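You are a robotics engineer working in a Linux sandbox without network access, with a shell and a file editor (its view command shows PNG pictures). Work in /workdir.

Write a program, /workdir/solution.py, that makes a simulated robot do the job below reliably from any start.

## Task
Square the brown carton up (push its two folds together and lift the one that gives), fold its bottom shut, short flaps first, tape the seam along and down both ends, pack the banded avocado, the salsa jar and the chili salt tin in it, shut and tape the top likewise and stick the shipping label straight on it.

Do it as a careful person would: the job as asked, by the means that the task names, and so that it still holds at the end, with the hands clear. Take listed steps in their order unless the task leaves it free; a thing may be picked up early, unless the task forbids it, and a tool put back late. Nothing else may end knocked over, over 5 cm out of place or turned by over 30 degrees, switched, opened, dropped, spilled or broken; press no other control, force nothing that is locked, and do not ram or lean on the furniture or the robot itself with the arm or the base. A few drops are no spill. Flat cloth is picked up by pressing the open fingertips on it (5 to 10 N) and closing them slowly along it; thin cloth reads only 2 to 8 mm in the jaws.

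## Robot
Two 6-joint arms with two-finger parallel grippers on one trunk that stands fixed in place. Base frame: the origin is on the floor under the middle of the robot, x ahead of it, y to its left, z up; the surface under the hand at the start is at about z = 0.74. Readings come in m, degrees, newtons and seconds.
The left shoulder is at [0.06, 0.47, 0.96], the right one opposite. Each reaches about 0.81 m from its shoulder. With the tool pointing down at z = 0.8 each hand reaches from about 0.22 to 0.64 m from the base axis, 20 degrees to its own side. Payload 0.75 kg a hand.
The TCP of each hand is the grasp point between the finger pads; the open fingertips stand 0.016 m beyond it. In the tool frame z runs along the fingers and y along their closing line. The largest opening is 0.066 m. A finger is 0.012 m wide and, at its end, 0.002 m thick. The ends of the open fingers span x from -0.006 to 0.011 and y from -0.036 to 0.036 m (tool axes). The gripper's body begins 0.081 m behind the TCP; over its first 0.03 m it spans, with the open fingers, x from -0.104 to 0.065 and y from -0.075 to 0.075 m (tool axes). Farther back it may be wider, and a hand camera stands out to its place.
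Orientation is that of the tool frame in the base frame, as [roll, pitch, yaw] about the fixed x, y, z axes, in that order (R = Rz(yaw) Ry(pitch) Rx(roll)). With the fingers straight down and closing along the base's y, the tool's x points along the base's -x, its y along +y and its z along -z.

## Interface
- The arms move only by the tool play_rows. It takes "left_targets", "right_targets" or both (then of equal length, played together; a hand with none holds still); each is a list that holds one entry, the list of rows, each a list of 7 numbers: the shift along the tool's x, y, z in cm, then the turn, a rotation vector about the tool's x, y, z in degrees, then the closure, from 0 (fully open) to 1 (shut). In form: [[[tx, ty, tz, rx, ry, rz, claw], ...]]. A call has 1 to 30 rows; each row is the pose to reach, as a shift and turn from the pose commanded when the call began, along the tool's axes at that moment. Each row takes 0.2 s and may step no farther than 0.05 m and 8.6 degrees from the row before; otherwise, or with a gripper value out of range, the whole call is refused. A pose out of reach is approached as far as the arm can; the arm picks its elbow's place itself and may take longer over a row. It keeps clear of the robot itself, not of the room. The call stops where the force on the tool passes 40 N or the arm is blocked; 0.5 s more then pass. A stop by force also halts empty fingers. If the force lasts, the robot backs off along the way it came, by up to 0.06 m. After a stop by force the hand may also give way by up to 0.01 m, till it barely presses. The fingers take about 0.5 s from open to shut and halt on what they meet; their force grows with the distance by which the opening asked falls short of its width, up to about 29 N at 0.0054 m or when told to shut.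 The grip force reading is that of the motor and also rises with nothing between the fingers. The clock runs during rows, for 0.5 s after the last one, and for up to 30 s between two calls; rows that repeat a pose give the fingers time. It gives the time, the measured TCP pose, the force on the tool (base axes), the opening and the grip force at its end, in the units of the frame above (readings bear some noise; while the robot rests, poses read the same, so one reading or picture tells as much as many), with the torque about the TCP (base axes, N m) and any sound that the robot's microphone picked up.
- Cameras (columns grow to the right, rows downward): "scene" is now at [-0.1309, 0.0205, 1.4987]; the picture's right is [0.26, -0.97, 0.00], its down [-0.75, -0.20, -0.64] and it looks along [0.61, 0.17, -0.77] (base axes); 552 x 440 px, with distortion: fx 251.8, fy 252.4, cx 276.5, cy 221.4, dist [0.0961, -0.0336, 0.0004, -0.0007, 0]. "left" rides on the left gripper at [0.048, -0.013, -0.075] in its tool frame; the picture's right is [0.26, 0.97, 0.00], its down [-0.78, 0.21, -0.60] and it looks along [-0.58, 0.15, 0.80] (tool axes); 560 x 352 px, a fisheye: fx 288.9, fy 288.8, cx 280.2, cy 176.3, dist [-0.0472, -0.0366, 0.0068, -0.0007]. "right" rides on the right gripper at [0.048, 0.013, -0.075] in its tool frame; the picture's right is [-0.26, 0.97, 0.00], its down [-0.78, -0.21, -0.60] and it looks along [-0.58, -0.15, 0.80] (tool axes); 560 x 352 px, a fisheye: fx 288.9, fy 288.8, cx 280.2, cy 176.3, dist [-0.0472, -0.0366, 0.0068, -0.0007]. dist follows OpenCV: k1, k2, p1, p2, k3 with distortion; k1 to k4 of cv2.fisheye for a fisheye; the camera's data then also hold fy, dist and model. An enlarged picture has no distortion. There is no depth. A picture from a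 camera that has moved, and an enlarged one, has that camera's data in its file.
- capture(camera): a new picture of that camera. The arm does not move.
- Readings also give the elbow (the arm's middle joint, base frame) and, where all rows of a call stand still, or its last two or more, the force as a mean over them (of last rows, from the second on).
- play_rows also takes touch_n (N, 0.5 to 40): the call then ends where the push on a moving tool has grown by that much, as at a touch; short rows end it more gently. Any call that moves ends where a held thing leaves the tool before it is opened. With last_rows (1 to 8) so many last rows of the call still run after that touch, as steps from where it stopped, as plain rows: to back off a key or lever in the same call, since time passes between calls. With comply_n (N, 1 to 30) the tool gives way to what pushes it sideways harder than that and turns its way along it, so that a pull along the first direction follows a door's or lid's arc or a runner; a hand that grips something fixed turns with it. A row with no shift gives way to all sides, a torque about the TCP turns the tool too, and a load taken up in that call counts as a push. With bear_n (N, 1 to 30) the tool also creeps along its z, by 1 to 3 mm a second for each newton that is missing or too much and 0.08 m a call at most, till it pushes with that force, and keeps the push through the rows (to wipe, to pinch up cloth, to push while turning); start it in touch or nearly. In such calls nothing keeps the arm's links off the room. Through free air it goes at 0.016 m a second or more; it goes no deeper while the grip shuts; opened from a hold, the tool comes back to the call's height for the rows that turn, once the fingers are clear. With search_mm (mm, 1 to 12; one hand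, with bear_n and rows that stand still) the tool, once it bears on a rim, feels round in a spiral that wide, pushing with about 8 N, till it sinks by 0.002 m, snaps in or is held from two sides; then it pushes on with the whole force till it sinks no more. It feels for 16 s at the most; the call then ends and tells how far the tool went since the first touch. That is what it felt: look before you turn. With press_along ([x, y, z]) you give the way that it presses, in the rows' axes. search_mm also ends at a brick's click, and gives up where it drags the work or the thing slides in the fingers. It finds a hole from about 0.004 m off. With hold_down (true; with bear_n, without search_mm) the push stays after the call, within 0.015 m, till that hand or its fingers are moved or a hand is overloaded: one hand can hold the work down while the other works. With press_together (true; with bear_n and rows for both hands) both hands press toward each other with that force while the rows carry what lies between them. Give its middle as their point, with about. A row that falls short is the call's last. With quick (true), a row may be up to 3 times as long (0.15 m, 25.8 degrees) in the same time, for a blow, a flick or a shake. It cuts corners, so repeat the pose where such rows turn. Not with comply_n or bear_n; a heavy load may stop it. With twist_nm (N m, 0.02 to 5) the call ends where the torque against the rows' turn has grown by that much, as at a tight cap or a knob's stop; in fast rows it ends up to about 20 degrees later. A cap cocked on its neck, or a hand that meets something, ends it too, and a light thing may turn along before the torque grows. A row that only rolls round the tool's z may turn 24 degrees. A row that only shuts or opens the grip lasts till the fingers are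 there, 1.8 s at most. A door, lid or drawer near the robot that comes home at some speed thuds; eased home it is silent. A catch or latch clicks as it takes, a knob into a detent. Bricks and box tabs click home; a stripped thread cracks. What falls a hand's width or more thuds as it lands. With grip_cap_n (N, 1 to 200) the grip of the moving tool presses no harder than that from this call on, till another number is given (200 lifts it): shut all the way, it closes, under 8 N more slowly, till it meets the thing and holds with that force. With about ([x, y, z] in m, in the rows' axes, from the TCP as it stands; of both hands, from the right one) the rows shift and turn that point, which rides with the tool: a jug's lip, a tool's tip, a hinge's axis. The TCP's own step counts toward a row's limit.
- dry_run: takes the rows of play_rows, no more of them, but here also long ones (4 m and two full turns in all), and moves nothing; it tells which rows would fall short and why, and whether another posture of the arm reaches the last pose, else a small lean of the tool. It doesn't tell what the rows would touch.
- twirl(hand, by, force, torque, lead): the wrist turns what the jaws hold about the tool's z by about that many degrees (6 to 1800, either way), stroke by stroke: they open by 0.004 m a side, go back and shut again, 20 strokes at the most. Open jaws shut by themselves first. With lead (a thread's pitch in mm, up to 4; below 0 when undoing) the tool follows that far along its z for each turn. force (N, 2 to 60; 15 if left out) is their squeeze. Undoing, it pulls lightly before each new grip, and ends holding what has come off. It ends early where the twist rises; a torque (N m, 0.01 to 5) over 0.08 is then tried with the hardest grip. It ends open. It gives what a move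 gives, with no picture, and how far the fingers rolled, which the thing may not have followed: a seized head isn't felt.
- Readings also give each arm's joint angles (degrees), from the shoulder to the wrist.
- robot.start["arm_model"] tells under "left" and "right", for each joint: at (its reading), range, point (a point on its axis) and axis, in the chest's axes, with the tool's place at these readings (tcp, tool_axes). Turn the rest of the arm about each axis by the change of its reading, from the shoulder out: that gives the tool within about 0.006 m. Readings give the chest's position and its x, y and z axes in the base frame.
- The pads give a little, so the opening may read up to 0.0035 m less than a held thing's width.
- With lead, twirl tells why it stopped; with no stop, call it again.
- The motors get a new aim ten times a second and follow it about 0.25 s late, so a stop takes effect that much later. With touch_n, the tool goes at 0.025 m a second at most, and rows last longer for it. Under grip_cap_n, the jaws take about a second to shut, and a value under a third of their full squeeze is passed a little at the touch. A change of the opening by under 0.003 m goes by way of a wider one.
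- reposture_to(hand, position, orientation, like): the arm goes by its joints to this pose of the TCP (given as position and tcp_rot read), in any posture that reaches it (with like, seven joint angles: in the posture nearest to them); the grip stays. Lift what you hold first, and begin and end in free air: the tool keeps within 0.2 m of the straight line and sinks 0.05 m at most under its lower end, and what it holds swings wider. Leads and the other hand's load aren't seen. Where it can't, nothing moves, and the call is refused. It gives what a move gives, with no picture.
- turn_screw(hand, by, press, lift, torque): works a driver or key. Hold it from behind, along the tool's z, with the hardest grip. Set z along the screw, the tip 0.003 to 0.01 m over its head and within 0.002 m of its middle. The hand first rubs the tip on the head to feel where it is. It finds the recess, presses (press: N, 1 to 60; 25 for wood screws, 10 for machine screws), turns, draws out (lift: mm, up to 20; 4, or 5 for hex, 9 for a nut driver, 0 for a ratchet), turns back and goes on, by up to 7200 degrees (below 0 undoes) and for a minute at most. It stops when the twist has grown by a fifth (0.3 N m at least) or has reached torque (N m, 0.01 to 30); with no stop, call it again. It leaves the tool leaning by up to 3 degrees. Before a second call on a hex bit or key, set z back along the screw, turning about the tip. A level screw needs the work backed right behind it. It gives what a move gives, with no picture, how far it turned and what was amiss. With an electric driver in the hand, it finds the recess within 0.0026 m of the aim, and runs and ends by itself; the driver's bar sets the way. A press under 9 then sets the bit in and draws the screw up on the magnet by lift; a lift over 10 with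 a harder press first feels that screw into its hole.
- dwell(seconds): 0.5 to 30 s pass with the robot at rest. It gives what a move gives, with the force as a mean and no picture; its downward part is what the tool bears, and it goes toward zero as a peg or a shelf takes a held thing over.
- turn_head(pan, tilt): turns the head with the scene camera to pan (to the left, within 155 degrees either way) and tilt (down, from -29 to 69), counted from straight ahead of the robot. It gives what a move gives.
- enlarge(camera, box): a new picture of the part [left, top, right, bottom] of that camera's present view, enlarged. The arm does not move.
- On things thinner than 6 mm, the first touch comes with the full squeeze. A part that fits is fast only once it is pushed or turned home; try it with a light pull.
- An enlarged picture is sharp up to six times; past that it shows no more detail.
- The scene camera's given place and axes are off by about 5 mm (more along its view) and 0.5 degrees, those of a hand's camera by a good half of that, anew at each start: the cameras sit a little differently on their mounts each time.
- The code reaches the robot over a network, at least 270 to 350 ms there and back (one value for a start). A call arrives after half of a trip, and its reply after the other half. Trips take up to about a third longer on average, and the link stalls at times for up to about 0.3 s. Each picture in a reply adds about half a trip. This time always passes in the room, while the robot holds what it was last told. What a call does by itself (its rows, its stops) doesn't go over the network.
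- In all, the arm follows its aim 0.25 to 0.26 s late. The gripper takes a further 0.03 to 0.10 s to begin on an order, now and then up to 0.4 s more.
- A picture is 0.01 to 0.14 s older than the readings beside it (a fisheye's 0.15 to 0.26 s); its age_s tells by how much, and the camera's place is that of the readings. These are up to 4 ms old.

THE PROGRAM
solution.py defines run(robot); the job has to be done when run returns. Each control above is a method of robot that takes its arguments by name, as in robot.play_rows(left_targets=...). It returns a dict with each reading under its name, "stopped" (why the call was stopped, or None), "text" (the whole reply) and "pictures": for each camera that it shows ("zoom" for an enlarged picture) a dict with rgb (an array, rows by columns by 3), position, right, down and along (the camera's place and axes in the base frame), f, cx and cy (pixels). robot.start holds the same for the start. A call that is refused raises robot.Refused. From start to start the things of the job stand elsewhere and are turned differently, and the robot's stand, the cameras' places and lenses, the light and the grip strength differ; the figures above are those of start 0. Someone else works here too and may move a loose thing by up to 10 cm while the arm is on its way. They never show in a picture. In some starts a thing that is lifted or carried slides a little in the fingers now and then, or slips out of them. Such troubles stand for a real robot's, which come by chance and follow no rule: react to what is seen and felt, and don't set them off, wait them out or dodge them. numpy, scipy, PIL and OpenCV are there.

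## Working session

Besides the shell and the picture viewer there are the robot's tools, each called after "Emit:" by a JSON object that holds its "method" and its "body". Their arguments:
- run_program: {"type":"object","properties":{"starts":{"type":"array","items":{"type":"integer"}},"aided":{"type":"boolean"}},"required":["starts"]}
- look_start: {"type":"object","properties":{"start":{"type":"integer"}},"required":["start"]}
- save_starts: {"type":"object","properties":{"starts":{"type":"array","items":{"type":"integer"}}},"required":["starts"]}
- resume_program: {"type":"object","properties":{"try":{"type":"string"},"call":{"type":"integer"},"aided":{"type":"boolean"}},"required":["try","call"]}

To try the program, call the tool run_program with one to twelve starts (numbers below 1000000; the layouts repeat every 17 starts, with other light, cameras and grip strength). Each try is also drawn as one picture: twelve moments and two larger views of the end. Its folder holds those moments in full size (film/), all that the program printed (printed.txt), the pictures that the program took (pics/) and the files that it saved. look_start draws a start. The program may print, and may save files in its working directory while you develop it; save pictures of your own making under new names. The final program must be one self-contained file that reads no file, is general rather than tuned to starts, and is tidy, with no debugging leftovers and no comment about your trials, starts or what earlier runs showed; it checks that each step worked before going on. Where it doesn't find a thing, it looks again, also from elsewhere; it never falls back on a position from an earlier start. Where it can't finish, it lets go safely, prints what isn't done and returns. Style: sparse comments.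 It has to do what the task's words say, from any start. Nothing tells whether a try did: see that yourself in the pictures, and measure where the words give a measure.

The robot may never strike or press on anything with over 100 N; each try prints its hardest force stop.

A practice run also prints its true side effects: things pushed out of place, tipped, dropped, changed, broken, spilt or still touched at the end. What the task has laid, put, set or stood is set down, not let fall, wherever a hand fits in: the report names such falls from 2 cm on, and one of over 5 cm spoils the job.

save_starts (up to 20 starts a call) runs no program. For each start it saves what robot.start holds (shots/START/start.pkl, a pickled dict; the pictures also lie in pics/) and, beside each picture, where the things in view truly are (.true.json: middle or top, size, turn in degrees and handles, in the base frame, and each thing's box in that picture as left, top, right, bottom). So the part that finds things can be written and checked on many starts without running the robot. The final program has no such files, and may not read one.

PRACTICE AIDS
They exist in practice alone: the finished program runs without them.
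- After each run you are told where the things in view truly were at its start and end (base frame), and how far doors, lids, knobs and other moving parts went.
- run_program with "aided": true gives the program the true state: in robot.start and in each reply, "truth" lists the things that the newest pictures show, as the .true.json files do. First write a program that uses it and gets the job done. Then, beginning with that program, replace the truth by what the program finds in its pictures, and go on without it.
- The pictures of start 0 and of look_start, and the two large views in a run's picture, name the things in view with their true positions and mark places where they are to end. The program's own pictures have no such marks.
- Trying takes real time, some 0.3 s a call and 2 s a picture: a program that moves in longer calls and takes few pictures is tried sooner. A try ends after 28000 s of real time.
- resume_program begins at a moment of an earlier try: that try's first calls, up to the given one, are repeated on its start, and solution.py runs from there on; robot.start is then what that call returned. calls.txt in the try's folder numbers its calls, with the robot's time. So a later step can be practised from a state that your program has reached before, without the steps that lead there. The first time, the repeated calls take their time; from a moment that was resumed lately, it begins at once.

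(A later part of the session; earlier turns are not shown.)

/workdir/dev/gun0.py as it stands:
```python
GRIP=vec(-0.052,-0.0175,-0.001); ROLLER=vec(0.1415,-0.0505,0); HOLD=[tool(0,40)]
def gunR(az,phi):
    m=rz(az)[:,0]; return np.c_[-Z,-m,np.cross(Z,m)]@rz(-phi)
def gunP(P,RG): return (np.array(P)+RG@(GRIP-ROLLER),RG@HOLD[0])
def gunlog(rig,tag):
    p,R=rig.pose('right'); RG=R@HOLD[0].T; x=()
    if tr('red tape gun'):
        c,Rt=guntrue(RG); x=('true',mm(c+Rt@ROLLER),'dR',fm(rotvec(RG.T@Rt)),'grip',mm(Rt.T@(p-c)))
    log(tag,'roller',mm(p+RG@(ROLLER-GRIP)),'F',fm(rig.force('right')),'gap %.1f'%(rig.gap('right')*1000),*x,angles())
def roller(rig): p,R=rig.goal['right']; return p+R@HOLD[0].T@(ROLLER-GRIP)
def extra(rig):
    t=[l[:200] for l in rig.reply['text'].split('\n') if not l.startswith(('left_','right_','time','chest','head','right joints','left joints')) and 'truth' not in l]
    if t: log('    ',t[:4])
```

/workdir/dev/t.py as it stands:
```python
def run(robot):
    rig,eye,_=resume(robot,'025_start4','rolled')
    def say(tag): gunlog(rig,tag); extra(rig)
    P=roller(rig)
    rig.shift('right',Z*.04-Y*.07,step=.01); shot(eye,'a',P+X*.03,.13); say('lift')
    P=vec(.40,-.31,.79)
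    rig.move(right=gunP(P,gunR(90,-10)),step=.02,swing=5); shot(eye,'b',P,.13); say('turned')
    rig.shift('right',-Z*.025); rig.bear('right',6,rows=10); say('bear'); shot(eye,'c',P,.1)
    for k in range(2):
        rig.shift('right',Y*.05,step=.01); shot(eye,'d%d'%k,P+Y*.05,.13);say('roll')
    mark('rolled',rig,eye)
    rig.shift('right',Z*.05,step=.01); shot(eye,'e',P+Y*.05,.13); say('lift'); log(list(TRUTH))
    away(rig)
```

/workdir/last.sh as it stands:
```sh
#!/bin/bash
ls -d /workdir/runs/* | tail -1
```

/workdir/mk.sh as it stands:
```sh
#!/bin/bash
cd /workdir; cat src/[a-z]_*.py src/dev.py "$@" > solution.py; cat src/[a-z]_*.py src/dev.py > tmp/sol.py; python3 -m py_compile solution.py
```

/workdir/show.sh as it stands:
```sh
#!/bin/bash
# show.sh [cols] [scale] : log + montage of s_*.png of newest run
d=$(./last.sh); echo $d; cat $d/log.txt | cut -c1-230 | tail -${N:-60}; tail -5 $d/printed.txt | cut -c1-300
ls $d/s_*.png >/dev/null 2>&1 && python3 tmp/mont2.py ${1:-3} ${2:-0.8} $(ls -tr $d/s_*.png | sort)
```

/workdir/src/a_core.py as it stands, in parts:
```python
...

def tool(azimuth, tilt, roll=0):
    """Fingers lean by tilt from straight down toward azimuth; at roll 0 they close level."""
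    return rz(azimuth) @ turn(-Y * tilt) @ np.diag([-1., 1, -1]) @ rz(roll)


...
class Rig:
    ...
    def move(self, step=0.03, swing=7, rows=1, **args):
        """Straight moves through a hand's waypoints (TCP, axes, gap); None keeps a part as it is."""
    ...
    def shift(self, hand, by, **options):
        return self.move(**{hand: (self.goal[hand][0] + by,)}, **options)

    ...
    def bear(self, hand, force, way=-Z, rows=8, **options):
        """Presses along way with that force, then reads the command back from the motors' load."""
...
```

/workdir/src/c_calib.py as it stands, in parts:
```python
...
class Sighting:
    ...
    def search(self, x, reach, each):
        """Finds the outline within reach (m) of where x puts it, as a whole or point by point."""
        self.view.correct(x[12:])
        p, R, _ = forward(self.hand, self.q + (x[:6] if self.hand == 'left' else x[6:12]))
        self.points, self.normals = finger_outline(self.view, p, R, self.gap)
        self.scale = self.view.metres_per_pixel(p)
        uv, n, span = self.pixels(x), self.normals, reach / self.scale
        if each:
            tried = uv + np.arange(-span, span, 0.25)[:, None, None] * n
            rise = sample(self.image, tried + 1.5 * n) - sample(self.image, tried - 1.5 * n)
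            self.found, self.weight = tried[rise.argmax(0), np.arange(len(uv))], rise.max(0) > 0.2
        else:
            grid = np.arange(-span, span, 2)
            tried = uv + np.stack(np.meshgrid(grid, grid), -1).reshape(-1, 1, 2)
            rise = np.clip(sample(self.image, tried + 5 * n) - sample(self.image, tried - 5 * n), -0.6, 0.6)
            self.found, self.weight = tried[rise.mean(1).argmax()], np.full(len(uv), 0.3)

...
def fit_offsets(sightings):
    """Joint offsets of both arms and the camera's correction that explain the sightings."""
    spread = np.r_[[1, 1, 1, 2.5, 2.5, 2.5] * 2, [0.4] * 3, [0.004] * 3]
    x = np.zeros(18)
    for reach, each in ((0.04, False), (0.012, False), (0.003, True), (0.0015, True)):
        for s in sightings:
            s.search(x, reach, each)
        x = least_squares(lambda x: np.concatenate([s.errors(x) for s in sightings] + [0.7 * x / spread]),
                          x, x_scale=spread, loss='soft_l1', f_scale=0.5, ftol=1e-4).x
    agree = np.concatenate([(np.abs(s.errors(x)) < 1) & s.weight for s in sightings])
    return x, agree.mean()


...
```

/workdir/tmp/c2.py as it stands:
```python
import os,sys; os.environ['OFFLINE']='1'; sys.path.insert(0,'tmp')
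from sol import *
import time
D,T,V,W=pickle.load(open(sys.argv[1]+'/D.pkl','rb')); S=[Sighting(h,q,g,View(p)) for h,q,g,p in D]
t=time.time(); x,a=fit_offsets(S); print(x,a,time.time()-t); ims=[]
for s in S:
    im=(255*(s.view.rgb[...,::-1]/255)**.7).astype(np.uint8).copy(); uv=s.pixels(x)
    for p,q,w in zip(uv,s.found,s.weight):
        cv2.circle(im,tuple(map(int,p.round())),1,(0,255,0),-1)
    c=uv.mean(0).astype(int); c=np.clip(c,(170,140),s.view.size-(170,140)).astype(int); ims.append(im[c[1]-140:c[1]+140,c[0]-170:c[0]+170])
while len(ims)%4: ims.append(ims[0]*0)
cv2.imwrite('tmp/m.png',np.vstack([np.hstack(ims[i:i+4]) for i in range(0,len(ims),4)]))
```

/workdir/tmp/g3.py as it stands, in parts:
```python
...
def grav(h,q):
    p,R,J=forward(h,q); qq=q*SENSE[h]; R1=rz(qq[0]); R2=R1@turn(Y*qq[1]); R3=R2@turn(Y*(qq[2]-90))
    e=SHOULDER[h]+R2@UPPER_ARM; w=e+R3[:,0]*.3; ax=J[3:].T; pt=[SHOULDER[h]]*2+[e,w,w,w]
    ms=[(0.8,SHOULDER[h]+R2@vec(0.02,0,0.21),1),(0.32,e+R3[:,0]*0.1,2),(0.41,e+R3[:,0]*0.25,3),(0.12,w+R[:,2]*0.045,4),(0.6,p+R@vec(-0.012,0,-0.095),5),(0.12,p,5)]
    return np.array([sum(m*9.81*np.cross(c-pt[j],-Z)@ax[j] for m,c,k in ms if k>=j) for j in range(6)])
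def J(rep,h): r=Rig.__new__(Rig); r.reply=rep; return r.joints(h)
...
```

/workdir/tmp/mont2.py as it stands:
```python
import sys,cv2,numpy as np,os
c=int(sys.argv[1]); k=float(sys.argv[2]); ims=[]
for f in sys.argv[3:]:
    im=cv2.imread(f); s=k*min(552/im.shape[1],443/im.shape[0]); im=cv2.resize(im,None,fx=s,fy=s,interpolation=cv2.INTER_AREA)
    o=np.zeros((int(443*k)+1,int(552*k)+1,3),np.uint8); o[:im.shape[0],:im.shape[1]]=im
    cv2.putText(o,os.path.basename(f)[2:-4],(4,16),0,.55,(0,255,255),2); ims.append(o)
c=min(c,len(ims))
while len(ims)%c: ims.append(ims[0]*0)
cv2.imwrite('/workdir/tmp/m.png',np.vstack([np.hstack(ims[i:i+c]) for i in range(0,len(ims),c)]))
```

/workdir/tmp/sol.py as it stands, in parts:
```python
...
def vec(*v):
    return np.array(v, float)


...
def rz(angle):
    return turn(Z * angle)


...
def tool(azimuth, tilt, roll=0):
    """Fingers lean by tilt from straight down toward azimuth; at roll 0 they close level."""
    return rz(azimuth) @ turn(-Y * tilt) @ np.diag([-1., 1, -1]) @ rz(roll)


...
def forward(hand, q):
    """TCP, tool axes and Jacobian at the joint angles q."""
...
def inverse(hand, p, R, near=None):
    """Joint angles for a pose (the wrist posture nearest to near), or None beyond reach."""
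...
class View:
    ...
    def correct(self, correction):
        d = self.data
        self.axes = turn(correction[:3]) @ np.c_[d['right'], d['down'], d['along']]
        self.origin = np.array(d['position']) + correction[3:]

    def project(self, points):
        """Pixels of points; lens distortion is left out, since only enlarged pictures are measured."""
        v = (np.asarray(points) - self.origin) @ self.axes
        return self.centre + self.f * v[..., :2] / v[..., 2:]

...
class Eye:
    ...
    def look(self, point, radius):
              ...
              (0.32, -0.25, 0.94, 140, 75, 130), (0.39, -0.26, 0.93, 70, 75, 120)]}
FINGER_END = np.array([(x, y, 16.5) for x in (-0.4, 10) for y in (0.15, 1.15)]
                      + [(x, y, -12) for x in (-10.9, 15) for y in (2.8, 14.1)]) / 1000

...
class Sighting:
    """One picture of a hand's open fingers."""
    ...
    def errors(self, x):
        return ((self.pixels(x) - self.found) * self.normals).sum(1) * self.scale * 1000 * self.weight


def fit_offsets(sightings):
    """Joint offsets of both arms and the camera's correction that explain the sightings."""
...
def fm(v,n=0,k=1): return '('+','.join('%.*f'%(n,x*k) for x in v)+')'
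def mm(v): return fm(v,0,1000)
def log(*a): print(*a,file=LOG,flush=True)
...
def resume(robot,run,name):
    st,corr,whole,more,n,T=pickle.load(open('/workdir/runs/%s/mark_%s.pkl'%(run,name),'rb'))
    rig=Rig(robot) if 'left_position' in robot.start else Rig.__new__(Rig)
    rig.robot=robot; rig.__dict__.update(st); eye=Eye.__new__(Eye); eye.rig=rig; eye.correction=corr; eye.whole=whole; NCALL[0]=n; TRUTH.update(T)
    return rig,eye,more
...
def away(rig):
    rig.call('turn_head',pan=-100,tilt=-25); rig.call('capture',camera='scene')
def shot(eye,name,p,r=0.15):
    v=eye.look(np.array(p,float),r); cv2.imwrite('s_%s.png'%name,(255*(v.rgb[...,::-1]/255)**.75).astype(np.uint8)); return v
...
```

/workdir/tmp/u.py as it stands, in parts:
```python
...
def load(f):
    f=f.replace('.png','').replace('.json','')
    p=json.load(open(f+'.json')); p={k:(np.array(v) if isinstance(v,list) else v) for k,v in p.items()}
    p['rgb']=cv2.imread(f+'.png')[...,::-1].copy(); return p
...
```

```bash
cd /workdir; cat > tmp/g5.py <<'E'
import os,sys; os.environ['OFFLINE']='1'; sys.path.insert(0,'tmp')
from g3 import *
import sol
OBS=[];AV=[];XS=[]
for i,st in enumerate((4,11)):
    prev=None
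    for d in pickle.load(open('runs/021_start%d/D.pkl'%st,'rb')):
        q=J(d,'left')
        for t in d['truth']:
            if t['name']=='banded avocado' and prev is not None: AV.append((i,q,vec(*t['centre']),grav('left',q),np.tanh(q-prev)))
        prev=q
    D,T,V,W=pickle.load(open('runs/023_start%d/D.pkl'%st,'rb')); S=[Sighting(h,q,g,View(p)) for h,q,g,p in D]
    x0,a=fit_offsets(S); XS.append(np.r_[x0,0,0,0]); prev={'left':vec(6,-31,127,0,85,6),'right':vec(-46,-11,111,1,81,-25)}
    for s in S:
        OBS.append((i,s,grav(s.hand,s.q),np.tanh(s.q-prev[s.hand]))); prev[s.hand]=s.q
spread=np.r_[[1,1,1,2.5,2.5,2.5]*2,[.4]*3,[.004]*3,[10]*3]
names=['gs%d'%j for j in range(1,7)]+['el%d'%j for j in range(1,7)]+['dir%d'%j for j in range(1,7)]+['tx','ty','tz','shx','shy','shz','f','up','fore','cr']
def fw(h,q,g,d,e):
    sol.UPPER_ARM=vec(.05955+e[27]/1000,0,.3+e[25]/1000); sol.FOREARM=.3+e[26]/1000
    p,R,_=sol.forward(h,q+e[:6]*np.tanh(g/.03)+e[6:12]*g+e[12:18]*d)
    return p+R@e[18:21]/1000+e[21:24]/1000*vec(1,1 if h=='left' else -1,1),R
def res(z):
    e=z[42:]; out=[]
    for i,s,g,d in OBS:
        x=z[21*i:21*i+21]; s.view.correct(x[12:18]); p,R=fw(s.hand,s.q+(x[:6] if s.hand=='left' else x[6:12]),g,d,e)
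        uv=s.view.project(p+s.points@R.T)+(s.view.project(p)-s.view.centre+0)*0
        v=(p-s.view.origin)@s.view.axes; uv=uv+s.view.f*v[:2]/v[2]*e[24]/1000
        r=((uv-s.found)*s.normals).sum(1)*s.scale*1000; ok=s.weight&(abs(s.e0)<.7); out.append(r[ok]*.35)
    for i,q,c,g,d in AV:
        x=z[21*i:21*i+21]; p,R=fw('left',q+x[:6],g,d,e); out.append((p+R@x[18:]/1000-c)*1000*.5)
    return np.r_[np.concatenate(out),.5*z[:42]/np.tile(spread,2),e*.05]
for i,s,g,d in OBS: s.e0=s.errors(XS[i][:18])
z=np.r_[XS[0],XS[1],np.zeros(28)]; sc=np.r_[spread,spread,np.ones(28)]
r0=res(z); Jm=np.array([(res(z+np.eye(70)[k]*sc[k]*.01)-r0)/(sc[k]*.01) for k in range(70)]).T
def fit(cols):
    c=list(range(42))+[42+k for k in cols]; d=np.linalg.lstsq(Jm[:,c],-r0,rcond=None)[0]; r=r0+Jm[:,c]@d; return r@r,d
use=[]; print(fit(use)[0])
for it in range(6):
    sc_=sorted((fit(use+[k])[0],k) for k in range(28) if k not in use); use.append(sc_[0][1]); c,d=fit(use)
    print([(names[k],round(v)) for v,k in sc_[:4]],{names[k]:round(v,2) for k,v in zip(use,d[42:])},'cam',((z[:42]+d[:42])[[15,16,17,36,37,38]]*1000).round(1))
E
python3 tmp/g5.py 2>&1 | sed 's/np.float64//g'
```

```text
317.4903402449451
[('shx', 303), ('up', 305), ('cr', 306), ('tx', 308)] {'shx': (1.96)} cam [-5.3 -5.1 -2.9 -1.4 -8.3 -3.7]
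[('tx', 289), ('el2', 295), ('up', 297), ('dir1', 297)] {'shx': (2.2), 'tx': (-1.65)} cam [-4.5 -5.1 -3.7 -0.9 -8.4 -4.1]
[('el2', 283), ('dir1', 285), ('fore', 285), ('cr', 286)] {'shx': (2.38), 'tx': (-1.55), 'el2': (0.03)} cam [-4.4 -4.8 -3.6 -0.8 -7.8 -4. ]
[('shy', 277), ('dir1', 279), ('gs4', 281), ('shz', 281)] {'shx': (2.35), 'tx': (-1.45), 'el2': (0.05), 'shy': (-1.09)} cam [-3.7 -4.9 -3.2 -0.2 -7.9 -3.8]
[('shz', 274), ('gs4', 274), ('dir1', 275), ('fore', 275)] {'shx': (2.68), 'tx': (-1.57), 'el2': (0.07), 'shy': (-1.29), 'shz': (-2.08)} cam [-3.8 -5.1 -4.5 -0.4 -8.  -5.1]
[('gs4', 271), ('dir1', 272), ('fore', 272), ('dir3', 273)] {'shx': (2.65), 'tx': (-1.58), 'el2': (0.07), 'shy': (-1.34), 'shz': (-1.86), 'gs4': (0.11)} cam [-4.1 -5.1 -4.3 -0.6 -8.  -5. ]
```

```bash
cd /workdir; python3 - <<'E'
s=open('src/c_calib.py').read()
s=s.replace("""[(x, y, 16.5) for x in (-0.4, 10) for y in (0.15, 1.15)]
                      + [(x, y, -12) for x in (-10.9, 15) for y in (2.8, 14.1)]""","""[(x, y, 16.3) for x in (-1.5, 9.1) for y in (0.3, 1.1)]
                      + [(x, y, -12) for x in (-11.6, 13.6) for y in (2.7, 14.4)]""")
open('src/c_calib.py','w').write(s)
E
./mk.sh dev/t.py; cat > tmp/g6.py <<'E'
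import os,sys; os.environ['OFFLINE']='1'; sys.path.insert(0,'tmp')
from sol import *
TR={4:vec(-0.15,0.547,-0.809,-1.10,1.938,-0.626,1.6,0.7,-0.85,-3.9,1.65,-1.3),11:vec(1.169,0.264,-0.029,-2.937,-0.442,2.714,1.558,0.295,-0.266,-3.875,0.672,1.711)}
for st in (4,11):
    D,T,V,W=pickle.load(open('runs/023_start%d/D.pkl'%st,'rb')); S=[Sighting(h,q,g,View(p)) for h,q,g,p in D]
    x0,a=fit_offsets(S); t=TR[st]
    Q={h:[inverse(h,vec(*p),tool(*o)) for p,o in ps] for h,ps in (('left',[((.38,.15,.77),(0,0)),((.35,-.05,.76),(-90,40,-90)),((.52,.04,.82),(-20,60,90)),((.4,-.15,.9),(-60,45))]),('right',[((.36,-.57,.77),(0,36)),((.4,-.35,.76),(90,35,90)),((.45,-.25,1.05),(90,40)),((.4,-.1,.9),(60,45))]))}
    for w,touch,sp in ((1,0,1),(.3,0,1),(.15,0,1),(.3,1,1),(.15,1,1),(.15,1,.6),(.1,1,.6)):
        spread=np.r_[[1,sp,sp,2.5,2.5,2.5]*2,[.4]*3,[.004]*3]
        def res(x):
            o=[s.errors(x)*w for s in S]+[x/spread]
            if touch:
                for h,k in(('left',0),('right',6)): o.append([(forward(h,Q[h][1]+x[k:k+6])[0]-forward(h,Q[h][1]+t[k:k+6])[0])[2]*1000/.8])
            return np.concatenate(o)
        x=least_squares(res,x0,x_scale=spread,ftol=1e-5).x
        print(st,w,touch,sp,*[fm((forward(h,q+x[k:k+6])[0]-forward(h,q+t[k:k+6])[0])*1000) for h,k in(('left',0),('right',6)) for q in Q[h]],'cam',mm(x[15:]))
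E
python3 tmp/g6.py
```

```text
4 1 0 1 (-6,-3,2) (-8,-2,2) (-9,-6,2) (-10,-4,3) (-5,4,1) (-6,0,2) (-5,-1,-1) (-5,-3,-1) cam (-14,-9,-3)
4 0.3 0 1 (-5,-3,1) (-6,-2,1) (-7,-5,0) (-8,-4,2) (-6,3,-1) (-5,-1,0) (-3,-2,-2) (-3,-4,-2) cam (-8,-5,-3)
4 0.15 0 1 (-3,-3,1) (-5,-2,1) (-5,-4,-0) (-6,-3,1) (-7,1,-2) (-4,-3,-1) (-1,-3,-2) (-0,-6,-3) cam (-4,-2,-2)
4 0.3 1 1 (-5,-3,0) (-6,-2,0) (-7,-5,-1) (-8,-3,1) (-7,3,-1) (-6,-1,-0) (-3,-2,-3) (-3,-4,-2) cam (-8,-5,-3)
4 0.15 1 1 (-3,-2,0) (-4,-1,0) (-5,-4,-1) (-6,-3,0) (-7,1,-1) (-4,-2,-0) (-2,-2,-2) (-1,-5,-2) cam (-5,-2,-2)
4 0.15 1 0.6 (-4,-2,0) (-5,-1,0) (-6,-3,-1) (-6,-2,0) (-7,1,-1) (-4,-2,-0) (-2,-2,-2) (-1,-5,-2) cam (-5,-2,-2)
4 0.1 1 0.6 (-4,-1,0) (-4,-0,0) (-5,-2,-1) (-5,-2,0) (-7,-0,-1) (-3,-2,-0) (-1,-2,-1) (0,-6,-2) cam (-3,-0,-1)
11 1 0 1 (0,-4,1) (-1,-3,1) (-3,-5,0) (-3,-4,2) (-1,1,1) (-3,-1,0) (-2,-2,-1) (-1,-1,-1) cam (-4,-10,-5)
11 0.3 0 1 (0,-2,-0) (-0,-2,-0) (-2,-3,-1) (-2,-2,1) (-1,1,-0) (-2,-1,-0) (-0,-2,-2) (-0,-1,-1) cam (-1,-7,-4)
11 0.15 0 1 (1,-0,-0) (1,0,-1) (-0,-0,-1) (0,-0,-0) (-1,-1,-1) (0,-1,-1) (1,-1,-1) (1,-1,-1) cam (1,-5,-2)
11 0.3 1 1 (0,-2,-0) (-0,-2,0) (-2,-3,-0) (-2,-2,1) (-1,1,0) (-2,-1,-0) (-1,-2,-1) (-0,-1,-1) cam (-1,-8,-4)
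11 0.15 1 1 (1,-0,-0) (1,-0,-0) (-0,-0,-0) (0,-0,0) (-0,-1,-0) (0,-1,-0) (1,-1,0) (1,-1,0) cam (0,-5,-2)
11 0.15 1 0.6 (0,-0,0) (1,0,0) (-0,-0,-0) (0,-0,0) (-1,-0,-0) (0,-1,-0) (0,-1,-0) (1,-1,0) cam (0,-5,-2)
11 0.1 1 0.6 (1,1,0) (1,1,-0) (1,2,-0) (2,1,-0) (-1,-2,-1) (2,-1,-0) (1,0,1) (2,-1,1) cam (1,-3,-1)
```

```bash
cd /workdir; python3 - <<'E'
s=open('src/c_calib.py').read()
s=s.replace("""        x = least_squares(lambda x: np.concatenate([s.errors(x) for s in sightings] + [0.7 * x / spread]),
                          x, x_scale=spread, loss='soft_l1', f_scale=0.5, ftol=1e-4).x
    agree = np.concatenate([(np.abs(s.errors(x)) < 1) & s.weight for s in sightings])""","""        x = least_squares(lambda x: np.concatenate([0.2 * soft(s.errors(x), 1.5) for s in sightings] + [x / spread]),
                          x, x_scale=spread, ftol=1e-4).x
    agree = np.concatenate([(np.abs(s.errors(x)) < 1.5) & s.weight for s in sightings])""")
s=s.replace("np.full(len(uv), 0.3)","np.full(len(uv), 1.0)").replace("(0.003, True), (0.0015, True))","(0.004, True), (0.003, True))")
open('src/c_calib.py','w').write(s)
s=open('src/a_core.py').read()
s=s.replace('''def tool(azimuth''','''def soft(error, scale):
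    """Residuals that count less and less beyond scale."""
    return error / (1 + (error / scale) ** 2) ** 0.25


def tool(azimuth''',1)
open('src/a_core.py','w').write(s)
E
cat > dev/t.py <<'E'
def run(robot):
    rig,eye,_=resume(robot,'024_start4','gun')
    def say(tag): gunlog(rig,tag); extra(rig)
    for phi,F,y in ((-10,14,-.27),(-45,8,-.23),(20,8,-.19)):
        P=vec(.47,y,.775)
        rig.move(right=gunP(P+Z*.02,gunR(180,phi))); rig.move(right=gunP(P,gunR(180,phi))); eye.look(P+Z*.1,.25); say('near')
        rig.bear('right',F,rows=12); say('bear')
        rig.shift('right',-X*.06,step=.006); say('roll')
        rig.shift('right',Z*.03,step=.01); say('lift'); shot(eye,'a%d'%phi,P-X*.04,.1)
        rig.shift('right',Z*.02-Y*.06,step=.01); say('aside'); shot(eye,'b%d'%phi,P-X*.04,.12)
    away(rig)
E
./mk.sh dev/gun0.py dev/t.py; python3 tmp/c2.py runs/023_start4; python3 tmp/c2.py runs/023_start11
```

```text
[ 0.3472  0.337  -0.4473 -0.9379  1.7421 -0.5078  1.2704  0.4631  0.1153 -3.7277  1.206  -1.4879  0.1165  0.2381  0.2938 -0.004  -0.0019 -0.0018] 0.7863636363636364 1.2153608798980713
[ 1.1472  0.3269 -0.0278 -2.9331 -0.5944  2.2425  1.4333  0.392  -0.2024 -3.8158  0.474   1.4813  0.0204 -0.1347 -0.0837  0.001  -0.0045 -0.0026] 0.8861607142857143 1.440075159072876
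```

Emit:
{"method": "resume_program", "body": {"try": "024_start4", "call": 52, "aided": true}}

```text
start 4: the program ran to its end; ended at 121 s after 29 calls; force stops 0; side effects: gk gun is still touched; picture: runs/027_start4/film.png
truly, at the start (base frame, m): brown carton middle [0.421, -0.201, 0.742], turned -65.0 degrees; banded avocado middle [0.355, 0.155, 0.772], turned -94.0 degrees; brown carton inside top [0.38, -0.22, 0.813], turned -65.0 degrees; salsa jar middle [0.429, 0.202, 0.778], turned -94.0 degrees; chili salt tin middle [0.423, 0.112, 0.761], turned -94.0 degrees; shipping label middle [0.551, 0.036, 0.815], turned -82.0 degrees; goods tray middle [0.392, 0.16, 0.746], turned -94.0 degrees; brown carton left bottom flap middle [0.333, -0.209, 0.748], turned to 0.0 degrees (shut 90.0, open 0.0); brown carton front bottom flap middle [0.343, -0.238, 0.742], turned to 0.0 degrees (shut 90.0, open 0.0); brown carton left wall middle [0.408, -0.174, 0.748], turned to 2.0 degrees (shut 90.0, open 0.0); brown carton back bottom flap middle [0.401, -0.365, 0.751], turned to 0.0 degrees (shut 90.0, open 0.0); label feeder middle [0.576, 0.039, 0.777], turned -82.0 degrees; brown carton back wall middle [0.48, -0.328, 0.751], turned to 178.0 degrees (shut 90.0, open 0.0); brown carton left top flap middle [0.483, -0.14, 0.748], turned to 0.0 degrees (shut 90.0, open 0.0); brown carton front top flap middle [0.499, -0.165, 0.742], turned to 0.0 degrees (shut 90.0, open 0.0); brown carton back top flap middle [0.558, -0.292, 0.751], turned to 0.0 degrees (shut 90.0, open 0.0)
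truly, at the end (base frame, m): brown carton middle [0.421, -0.201, 0.742], turned -65.0 degrees; banded avocado middle [0.355, 0.155, 0.772], turned -94.0 degrees; brown carton inside top [0.38, -0.22, 0.813], turned -65.0 degrees; chili salt tin middle [0.423, 0.112, 0.761], turned -94.0 degrees; shipping label middle [0.551, 0.036, 0.815], turned -82.0 degrees; red tape gun middle [0.512, -0.252, 0.901], turned -176.0 degrees; brown carton back top flap middle [0.558, -0.292, 0.751], turned to 0.0 degrees (shut 90.0, open 0.0); brown carton back wall middle [0.479, -0.328, 0.751], turned to 178.0 degrees (shut 90.0, open 0.0); brown carton front top flap middle [0.499, -0.165, 0.742], turned to 0.1 degrees (shut 90.0, open 0.0); brown carton left top flap middle [0.483, -0.14, 0.748], turned to 0.3 degrees (shut 90.0, open 0.0); brown carton left wall middle [0.408, -0.174, 0.748], turned to 2.0 degrees (shut 90.0, open 0.0); brown carton back bottom flap middle [0.401, -0.365, 0.751], turned to 0.0 degrees (shut 90.0, open 0.0); carton leaflet middle [0.748, -0.288, 0.873], turned -87.0 degrees; brown carton front bottom flap middle [0.342, -0.238, 0.742], turned to 0.1 degrees (shut 90.0, open 0.0); brown carton left bottom flap middle [0.333, -0.209, 0.748], turned to 0.0 degrees (shut 90.0, open 0.0); label feeder middle [0.576, 0.039, 0.777], turned -82.0 degrees
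truly, parts that move: brown carton left bottom flap turns from 90 (shut) to 0 (open) degrees: 0 at the start, 0 to 0 on the way, 0 at the end; brown carton front bottom flap turns from 90 (shut) to 0 (open) degrees: 0 at the start, 0 to 0.1 on the way, 0.1 at the end; brown carton left wall turns from 90 (shut) to 0 (open) degrees: 2 at the start, 2 to 2 on the way, 2 at the end; brown carton back bottom flap turns from 90 (shut) to 0 (open) degrees: 0 at the start, 0 to 0 on the way, 0 at the end; brown carton back wall turns from 90 (shut) to 0 (open) degrees: 178 at the start, 178 to 178 on the way, 178 at the end; brown carton left top flap turns from 90 (shut) to 0 (open) degrees: 0 at the start, 0 to 0.3 on the way, 0.3 at the end; brown carton front top flap turns from 90 (shut) to 0 (open) degrees: 0 at the start, 0 to 0.1 on the way, 0.1 at the end; brown carton back top flap turns from 90 (shut) to 0 (open) degrees: 0 at the start, 0 to 0 on the way, 0 at the end
```

```bash
cd /workdir; ./show.sh 3 .8
```

```text
/workdir/runs/027_start4
near roller (462,-275,768) F (2,-0,-0) gap 21.7 true (469,-270,774) dR (0,1,-0) grip (-48,-25,1) C(421,-201,742) y-65 t0 w=2
bear roller (468,-265,757) F (1,-1,13) gap 21.7 true (474,-265,764) dR (1,-1,-0) grip (-45,-25,2) C(421,-201,742) y-65 t0 w=2
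roll roller (421,-268,757) F (8,0,12) gap 21.7 true (428,-267,764) dR (1,-1,0) grip (-46,-25,3) C(421,-201,742) y-65 t0 w=2
lift roller (394,-278,760) F (1,0,-11) gap 21.7 true (400,-280,767) dR (-0,-2,-0) grip (-46,-25,3) C(421,-201,742) y-65 t0 w=2
aside roller (392,-333,781) F (3,1,-11) gap 21.7 true (399,-334,789) dR (-1,-1,0) grip (-45,-25,3) C(421,-201,742) y-65 t0 w=2
near roller (463,-236,772) F (2,0,2) gap 21.7 true (467,-233,779) dR (0,-1,1) grip (-49,-24,5) C(421,-201,742) y-65 t0 w=2
bear roller (473,-230,757) F (0,0,7) gap 21.7 true (477,-226,764) dR (-0,-0,1) grip (-49,-24,4) C(421,-201,742) y-65 t0 w=2
roll roller (416,-232,754) F (6,3,-3) gap 21.7 true (423,-226,764) dR (0,-0,2) grip (-50,-23,6) C(421,-201,742) y-65 t0 w=2
lift roller (395,-239,761) F (1,0,-12) gap 21.7 true (399,-232,769) dR (0,-0,1) grip (-49,-24,6) C(421,-201,742) y-65 t0 w=2
aside roller (401,-294,790) F (7,3,-6) gap 21.7 true (405,-290,796) dR (-0,-1,1) grip (-50,-23,5) C(421,-201,742) y-65 t0 w=2
near roller (466,-199,770) F (2,1,-1) gap 21.7 true (478,-203,775) dR (-2,-1,0) grip (-43,-26,-0) C(421,-201,742) y-65 t0 w=2
bear roller (457,-191,755) F (3,-0,5) gap 21.7 true (464,-195,763) dR (0,-2,-2) grip (-43,-26,0) C(421,-201,742) y-65 t0 w=2
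roll roller (395,-192,747) F (14,2,0) gap 22.7 true (394,-192,763) dR (1,-1,-5) grip (-40,-26,1) C(421,-201,742) y-65 t0 w=2
lift roller (395,-198,758) F (2,0,-10) gap 21.7 true (403,-201,765) dR (-1,-1,-1) grip (-43,-27,1) C(421,-201,742) y-65 t0 w=2
aside roller (401,-255,783) F (15,2,-7) gap 21.7 true (408,-255,791) dR (1,-1,-1) grip (-43,-26,1) C(421,-201,742) y-65 t0 w=2
```

View /workdir/tmp/m.png

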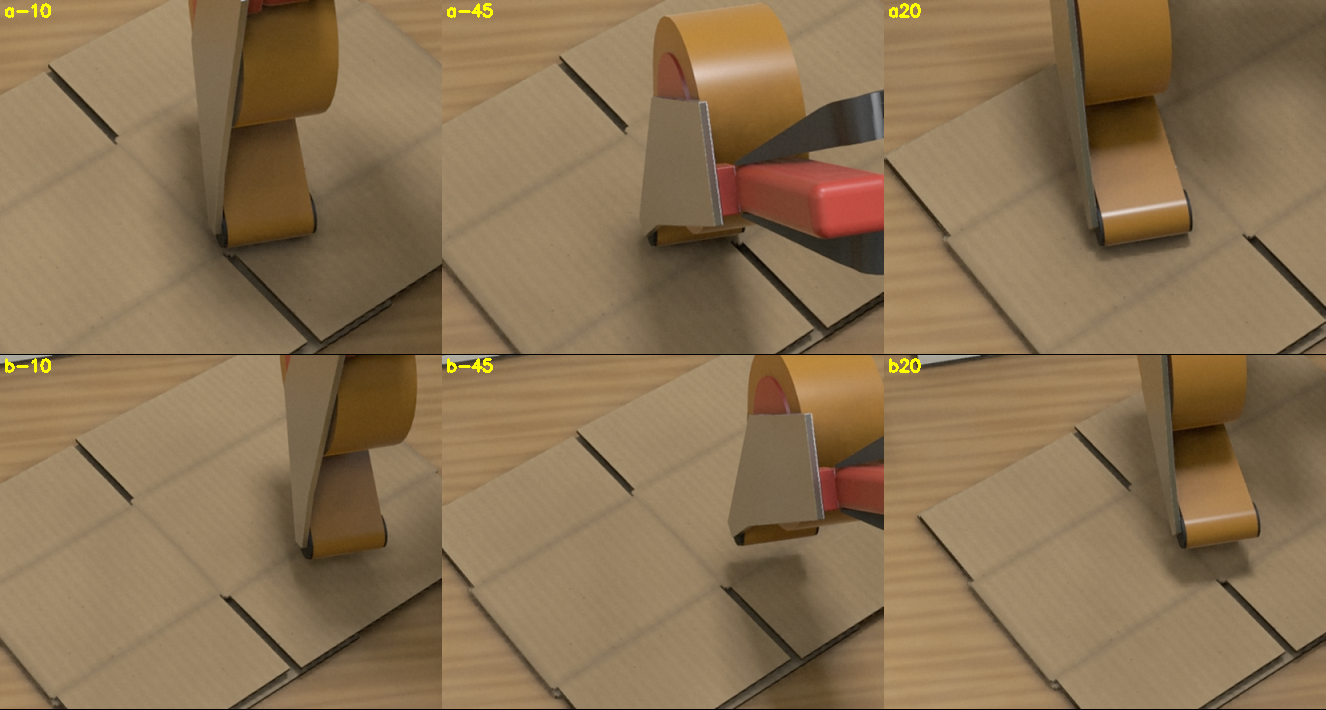

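```bash
cd /workdir; cat > dev/t.py <<'E'
def run(robot):
    rig,eye,_=resume(robot,'024_start4','gun')
    def say(tag): gunlog(rig,tag); extra(rig)
    C=vec(.408-.006,-.174,.775); v=rz(25)@X
    for n,(P,phi,F,d) in enumerate(((C+v*.0,-30,6,-.09),(C+v*.0,-30,6,.07),(vec(.33,-.36,.77)+v*.0+vec(.0,-.09,0),-30,6,.05))):
        az=205 if n<2 else 180
        try:
            rig.move(right=gunP(P+Z*.03,gunR(az,phi))); rig.move(right=gunP(P,gunR(az,phi))); eye.look(P+Z*.1,.25); say('near')
        except Failed as e: log(e); continue
        rig.bear('right',F,rows=12); say('bear'); rig.move(right=(),rows=8)
        rig.shift('right',v*d,step=.004); say('roll'); shot(eye,'a%d'%n,P+v*d/2,.1)
        rig.shift('right',Z*.05,step=.01); say('lift')
        rig.shift('right',Z*.02-Y*.07,step=.01); say('aside'); shot(eye,'b%d'%n,P+v*d/2,.12)
    away(rig)
E
./mk.sh dev/gun0.py dev/t.py
```

```text
(no output)
```

Emit:
{"method": "resume_program", "body": {"try": "024_start4", "call": 52, "aided": true}}

```text
start 4: the program ran to its end; ended at 136 s after 32 calls; force stops 0; side effects: gk gun is still touched; picture: runs/028_start4/film.png
truly, at the start (base frame, m): brown carton middle [0.421, -0.201, 0.742], turned -65.0 degrees; banded avocado middle [0.355, 0.155, 0.772], turned -94.0 degrees; brown carton inside top [0.38, -0.22, 0.813], turned -65.0 degrees; salsa jar middle [0.429, 0.202, 0.778], turned -94.0 degrees; chili salt tin middle [0.423, 0.112, 0.761], turned -94.0 degrees; shipping label middle [0.551, 0.036, 0.815], turned -82.0 degrees; goods tray middle [0.392, 0.16, 0.746], turned -94.0 degrees; brown carton left bottom flap middle [0.333, -0.209, 0.748], turned to 0.0 degrees (shut 90.0, open 0.0); brown carton front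 bottom flap middle [0.343, -0.238, 0.742], turned to 0.0 degrees (shut 90.0, open 0.0); brown carton left wall middle [0.408, -0.174, 0.748], turned to 2.0 degrees (shut 90.0, open 0.0); brown carton back bottom flap middle [0.401, -0.365, 0.751], turned to 0.0 degrees (shut 90.0, open 0.0); label feeder middle [0.576, 0.039, 0.777], turned -82.0 degrees; brown carton back wall middle [0.48, -0.328, 0.751], turned to 178.0 degrees (shut 90.0, open 0.0); brown carton left top flap middle [0.483, -0.14, 0.748], turned to 0.0 degrees (shut 90.0, open 0.0); brown carton front top flap middle [0.499, -0.165, 0.742], turned to 0.0 degrees (shut 90.0, open 0.0); brown carton back top flap middle [0.558, -0.292, 0.751], turned to 0.0 degrees (shut 90.0, open 0.0)
truly, at the end (base frame, m): brown carton middle [0.422, -0.2, 0.742], turned -64.0 degrees; banded avocado middle [0.355, 0.155, 0.772], turned -94.0 degrees; chili salt tin middle [0.423, 0.112, 0.761], turned -94.0 degrees; shipping label middle [0.551, 0.036, 0.815], turned -82.0 degrees; red tape gun middle [0.344, -0.492, 0.964], turned 1.0 degrees; brown carton back bottom flap middle [0.404, -0.364, 0.751], turned to 0.0 degrees (shut 90.0, open 0.0); brown carton back wall middle [0.482, -0.327, 0.751], turned to 178.0 degrees (shut 90.0, open 0.0); brown carton front bottom flap middle [0.344, -0.238, 0.742], turned to 0.0 degrees (shut 90.0, open 0.0); brown carton left bottom flap middle [0.334, -0.209, 0.748], turned to 0.3 degrees (shut 90.0, open 0.0); brown carton back top flap middle [0.56, -0.289, 0.751], turned to 0.0 degrees (shut 90.0, open 0.0); linen caddy middle [0.537, 0.52, 0.764], turned -90.0 degrees; brown carton left wall middle [0.409, -0.173, 0.748], turned to 2.0 degrees (shut 90.0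, open 0.0); goods tray middle [0.392, 0.16, 0.746], turned -94.0 degrees
truly, parts that move: brown carton left bottom flap turns from 90 (shut) to 0 (open) degrees: 0 at the start, 0 to 0.4 on the way, 0.3 at the end; brown carton front bottom flap turns from 90 (shut) to 0 (open) degrees: 0 at the start, 0 to 0 on the way, 0 at the end; brown carton left wall turns from 90 (shut) to 0 (open) degrees: 2 at the start, 2 to 2 on the way, 2 at the end; brown carton back bottom flap turns from 90 (shut) to 0 (open) degrees: 0 at the start, 0 to 0 on the way, 0 at the end; brown carton back wall turns from 90 (shut) to 0 (open) degrees: 178 at the start, 178 to 178 on the way, 178 at the end; brown carton left top flap turns from 90 (shut) to 0 (open) degrees: 0 at the start, 0 to 0.4 on the way, 0.4 at the end; brown carton front top flap turns from 90 (shut) to 0 (open) degrees: 0 at the start, 0 to 0 on the way, 0 at the end; brown carton back top flap turns from 90 (shut) to 0 (open) degrees: 0 at the start, 0 to 0 on the way, 0 at the end
```

```bash
cd /workdir; ./show.sh 3 .7
```

```text
/workdir/runs/028_start4
near roller (396,-179,768) F (2,-0,-0) gap 21.7 true (399,-176,772) dR (-1,1,-0) grip (-50,-24,-1) C(421,-201,742) y-65 t0 w=2
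bear roller (402,-172,756) F (2,-0,5) gap 21.7 true (404,-167,761) dR (-0,1,0) grip (-50,-24,-1) C(421,-201,742) y-65 t0 w=2
roll roller (324,-210,755) F (7,2,1) gap 21.7 true (327,-204,761) dR (-0,1,0) grip (-49,-24,0) C(421,-201,742) y-65 t0 w=2
lift roller (306,-219,788) F (1,1,-11) gap 21.7 true (309,-216,794) dR (-1,0,-0) grip (-49,-24,0) C(421,-201,742) y-65 t0 w=2
aside roller (307,-285,811) F (1,1,-10) gap 21.7 true (311,-281,817) dR (-0,0,0) grip (-49,-24,0) C(421,-201,742) y-65 t0 w=2
near roller (395,-178,771) F (1,0,1) gap 21.7 true (398,-175,776) dR (-1,0,-0) grip (-49,-24,-1) C(421,-201,742) y-65 t0 w=2
bear roller (401,-172,756) F (2,-0,4) gap 21.7 true (403,-168,761) dR (1,1,-0) grip (-49,-24,-0) C(421,-201,742) y-65 t0 w=2
roll roller (466,-144,756) F (-9,-2,6) gap 21.7 true (471,-140,762) dR (-0,0,0) grip (-49,-24,-1) C(421,-201,742) y-65 t0 w=2
lift roller (450,-153,777) F (1,0,-11) gap 21.7 true (455,-150,782) dR (-1,1,0) grip (-50,-24,-2) C(421,-201,742) y-65 t0 w=2
aside roller (457,-220,804) F (12,3,-6) gap 21.7 true (461,-217,810) dR (-1,0,0) grip (-49,-24,-1) C(421,-201,742) y-65 t0 w=2
near roller (322,-451,769) F (0,-0,1) gap 21.7 true (323,-446,776) dR (-0,0,-0) grip (-47,-22,3) C(421,-201,742) y-65 t0 w=2
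bear roller (323,-448,745) F (-0,-2,1) gap 21.7 true (326,-443,753) dR (-2,1,0) grip (-47,-23,3) C(421,-201,742) y-65 t0 w=2
roll roller (369,-428,744) F (-7,2,4) gap 21.7 true (372,-423,752) dR (-1,1,0) grip (-47,-23,3) C(421,-201,742) y-65 t0 w=2
lift roller (361,-425,784) F (2,1,-10) gap 21.7 true (365,-421,791) dR (0,0,0) grip (-47,-23,3) C(422,-200,742) y-64 t0 w=2
aside roller (363,-494,808) F (-4,7,-5) gap 21.7 true (364,-490,815) dR (-0,0,-0) grip (-46,-22,2) C(422,-200,742) y-64 t0 w=2
```

View /workdir/tmp/m.png

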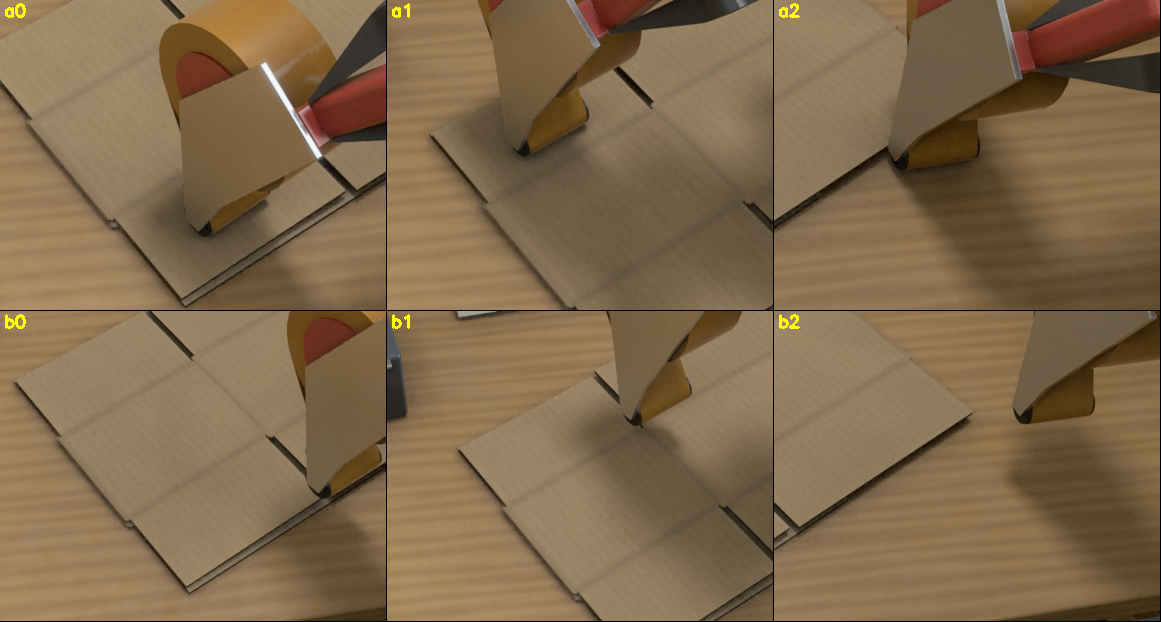

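```bash
cd /workdir
sed -n '/^def run/,$p' runs/016_start4/solution.py; sed -n '/^def run/,$p' runs/017_start4/solution.py; cat runs/016_start4/log.txt runs/017_start4/log.txt | cut -c1-170
```

```text
def run(robot):
    g=Rig(robot)
    g.take(robot.turn_head(pan=-15,tilt=50))
    for k,(gl,gr) in enumerate(((3.5,11),(3.5,14),(0,12.5),(6,12.5))):
        sync(g,'left',[0.36,0.0,0.85],tool(-65,38,-90)); sync(g,'right',[0.48,-0.42,0.87],tool(115,35,90))
        p=g.snap('scene'); g.r['truth']=g.last['truth']
        C=tr(g.r,'brown carton'); c=A(*C['centre']); u=Rz(C['yaw'])[:,0]; c[2]=0
        RL,RR=tool(C['yaw'],38,-90),tool(C['yaw']+180,35,90)
        a,b=c-0.1*u,c+0.24*u
        g.go(left=tip(a-0.02*u+Z_*0.79,RL,1-gl/66),right=tip(b+0.018*u+Z_*0.79,RR,1-gr/66))
        g.go(left=tip(a-0.02*u+Z_*0.752,RL),right=tip(b+0.018*u+Z_*0.752,RR),v=0.01)
        bear(g,'right',3); bear(g,'left',20,hold=True); brief(g,'down')
        for i in range(14):
            p0=g.pose('right')[0]; c0=A(*tr(g.r,'brown carton')['centre'])
            rel(g,'right',-0.008*u,n=2)
            if (c-c0)@u>0.004 and (p0-g.pose('right')[0])@u<0.003: break
        brief(g,'in'); g.show('')
        if k==0: tipzoom(g,'left'); tipzoom(g,'right'); g.snap('scene')
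        rel(g,'right',-0.012*u,n=2); brief(g,'push')
        for i in range(3):
            rel(g,'right',0.009*Z_-0.003*u,v=0.004); brief(g,'lift')
        if wall(g.r)<4: rel(g,'right',-0.012*u,n=2); brief(g,'push')
        if wall(g.r)>6: g.zoom(p,c+0.07*u+0.78*Z_,0.27); break
        rel(g,'right',0.04*u-0.02*Z_,v=0.01)
        g.go(left=(g.cmd['left'][0]-0.02*u+0.06*Z_,None),right=(g.cmd['right'][0]+0.0*u+0.08*Z_,None),v=0.02)
    away(g)
def run(robot):
    g=Rig(robot); restore(g,'016_start4')
    p=g.snap('scene'); g.r['truth']=g.last['truth']
    C=tr(g.r,'brown carton'); c=A(*C['centre']); u=Rz(C['yaw'])[:,0]; c[2]=0
    P,R=g.pose('right'); P0=P-Z_*0.14*np.sin(np.radians(9))+0.14*u*(1-np.cos(np.radians(9)))
    lead=g.cmd['right'][0]-P; lead[2]=0
    for th,k in ((15,.7),(22,.4),(30,.25),(45,.2),(60,.2),(75,.2),(90,.2),(105,.2),(120,.2)):
        t=np.radians(th); q=P0-0.14*u*(1-np.cos(t))+Z_*(0.135*np.sin(t))
        g.go(right=(q+lead*k,R),v=0.008); brief(g,th)
        if th in(45,90,120): g.zoom(p,c+0.82*Z_,0.27)
    for d in (0.03,0.06,0.09,0.12,0.16):
        g.go(right=(q+d*u+0.005*Z_,R),v=0.008); brief(g,d)
    g.take(robot.dwell(seconds=10)); brief(g)
    g.zoom(p,c+0.82*Z_,0.27)
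    away(g)
down l(366,-84,760)F(-11,19,21) r(528,-442,761)F(-10,2,6) w 2.0 C(421,-201,742) -65.0 0
in l(367,-84,760)F(-11,18,23) r(514,-421,762)F(17,-12,2) w 2.0 C(414,-183,742) -66.0 0
 l p(367,-84,760) dp(1,-1,-5) dR(-1,-0,0) F(-11,18,23) g2.8/0
 r p(514,-421,762) dp(8,-36,-4) dR(-1,-0,-4) F(17,-12,2) g10.5/0
push l(367,-84,760)F(-10,19,23) r(513,-420,762)F(19,-15,4) w 2.0 C(413,-182,742) -66.0 0
lift l(367,-84,760)F(-8,16,22) r(509,-421,763)F(19,-17,-4) w 2.0 C(412,-183,742) -67.0 0
lift l(367,-84,760)F(-7,13,21) r(508,-421,770)F(17,-18,-5) w 5.2 C(412,-183,742) -67.0 0
lift l(367,-84,760)F(-6,13,21) r(507,-420,779)F(16,-17,-4) w 8.8 C(412,-183,742) -67.0 0
restored 32.3 32.3
15 l(366,-84,760)F(-7,15,22) r(505,-420,781)F(18,-15,-3) w 9.0 C(412,-183,742) -67.0 0
22 l(366,-84,760)F(-7,14,21) r(502,-419,794)F(12,-10,-5) w 13.7 C(411,-183,742) -68.0 0
30 l(366,-84,760)F(-9,16,22) r(501,-417,811)F(14,-9,-4) w 13.8 C(411,-183,747) -68.0 3
45 l(366,-84,760)F(-8,17,23) r(494,-398,841)F(12,-8,-1) w 35.7 C(411,-184,742) -68.0 0
60 l(366,-84,760)F(-9,16,22) r(486,-376,868)F(10,-10,5) w 50.4 C(412,-184,742) -67.0 0
75 l(367,-84,760)F(-9,15,21) r(476,-342,890)F(7,-10,15) w 67.7 C(413,-184,742) -67.0 0
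90 l(367,-84,760)F(-9,16,23) r(461,-300,901)F(2,-9,21) w 87.5 C(415,-184,743) -66.0 1
STOP row 5 (right hand): the force on the tool passed its limit at 41
105 l(367,-84,761)F(-5,7,6) r(464,-299,902)F(-0,-1,1) w 87.8 C(418,-184,743) -66.0 1
STOP row 10 (right hand): the force on the tool passed its limit at 4
120 l(367,-84,760)F(-3,6,5) r(469,-296,903)F(-2,-0,1) w 88.0 C(423,-183,742) -65.0 0
0.03 l(368,-83,760)F(-5,8,4) r(468,-294,902)F(1,-16,24) w 88.5 C(423,-183,742) -65.0 0
0.06 l(368,-83,761)F(-2,5,2) r(468,-295,902)F(1,-5,20) w 88.6 C(423,-183,742) -65.0 0
0.09 l(367,-83,761)F(-0,2,1) r(471,-309,901)F(-2,-1,19) w 82.9 C(423,-184,743) -66.0 1
0.12 l(368,-83,761)F(-2,2,2) r(480,-345,890)F(-2,-3,10) w 66.2 C(420,-183,743) -67.0 2
0.16 l(368,-83,761)F(-1,2,0) r(486,-372,881)F(-11,1,1) w 43.1 C(417,-185,742) -69.0 0
 l(368,-83,761)F(1,1,1) r(487,-372,880)F(-5,0,1) w 42.9 C(417,-185,742) -69.0 0
```

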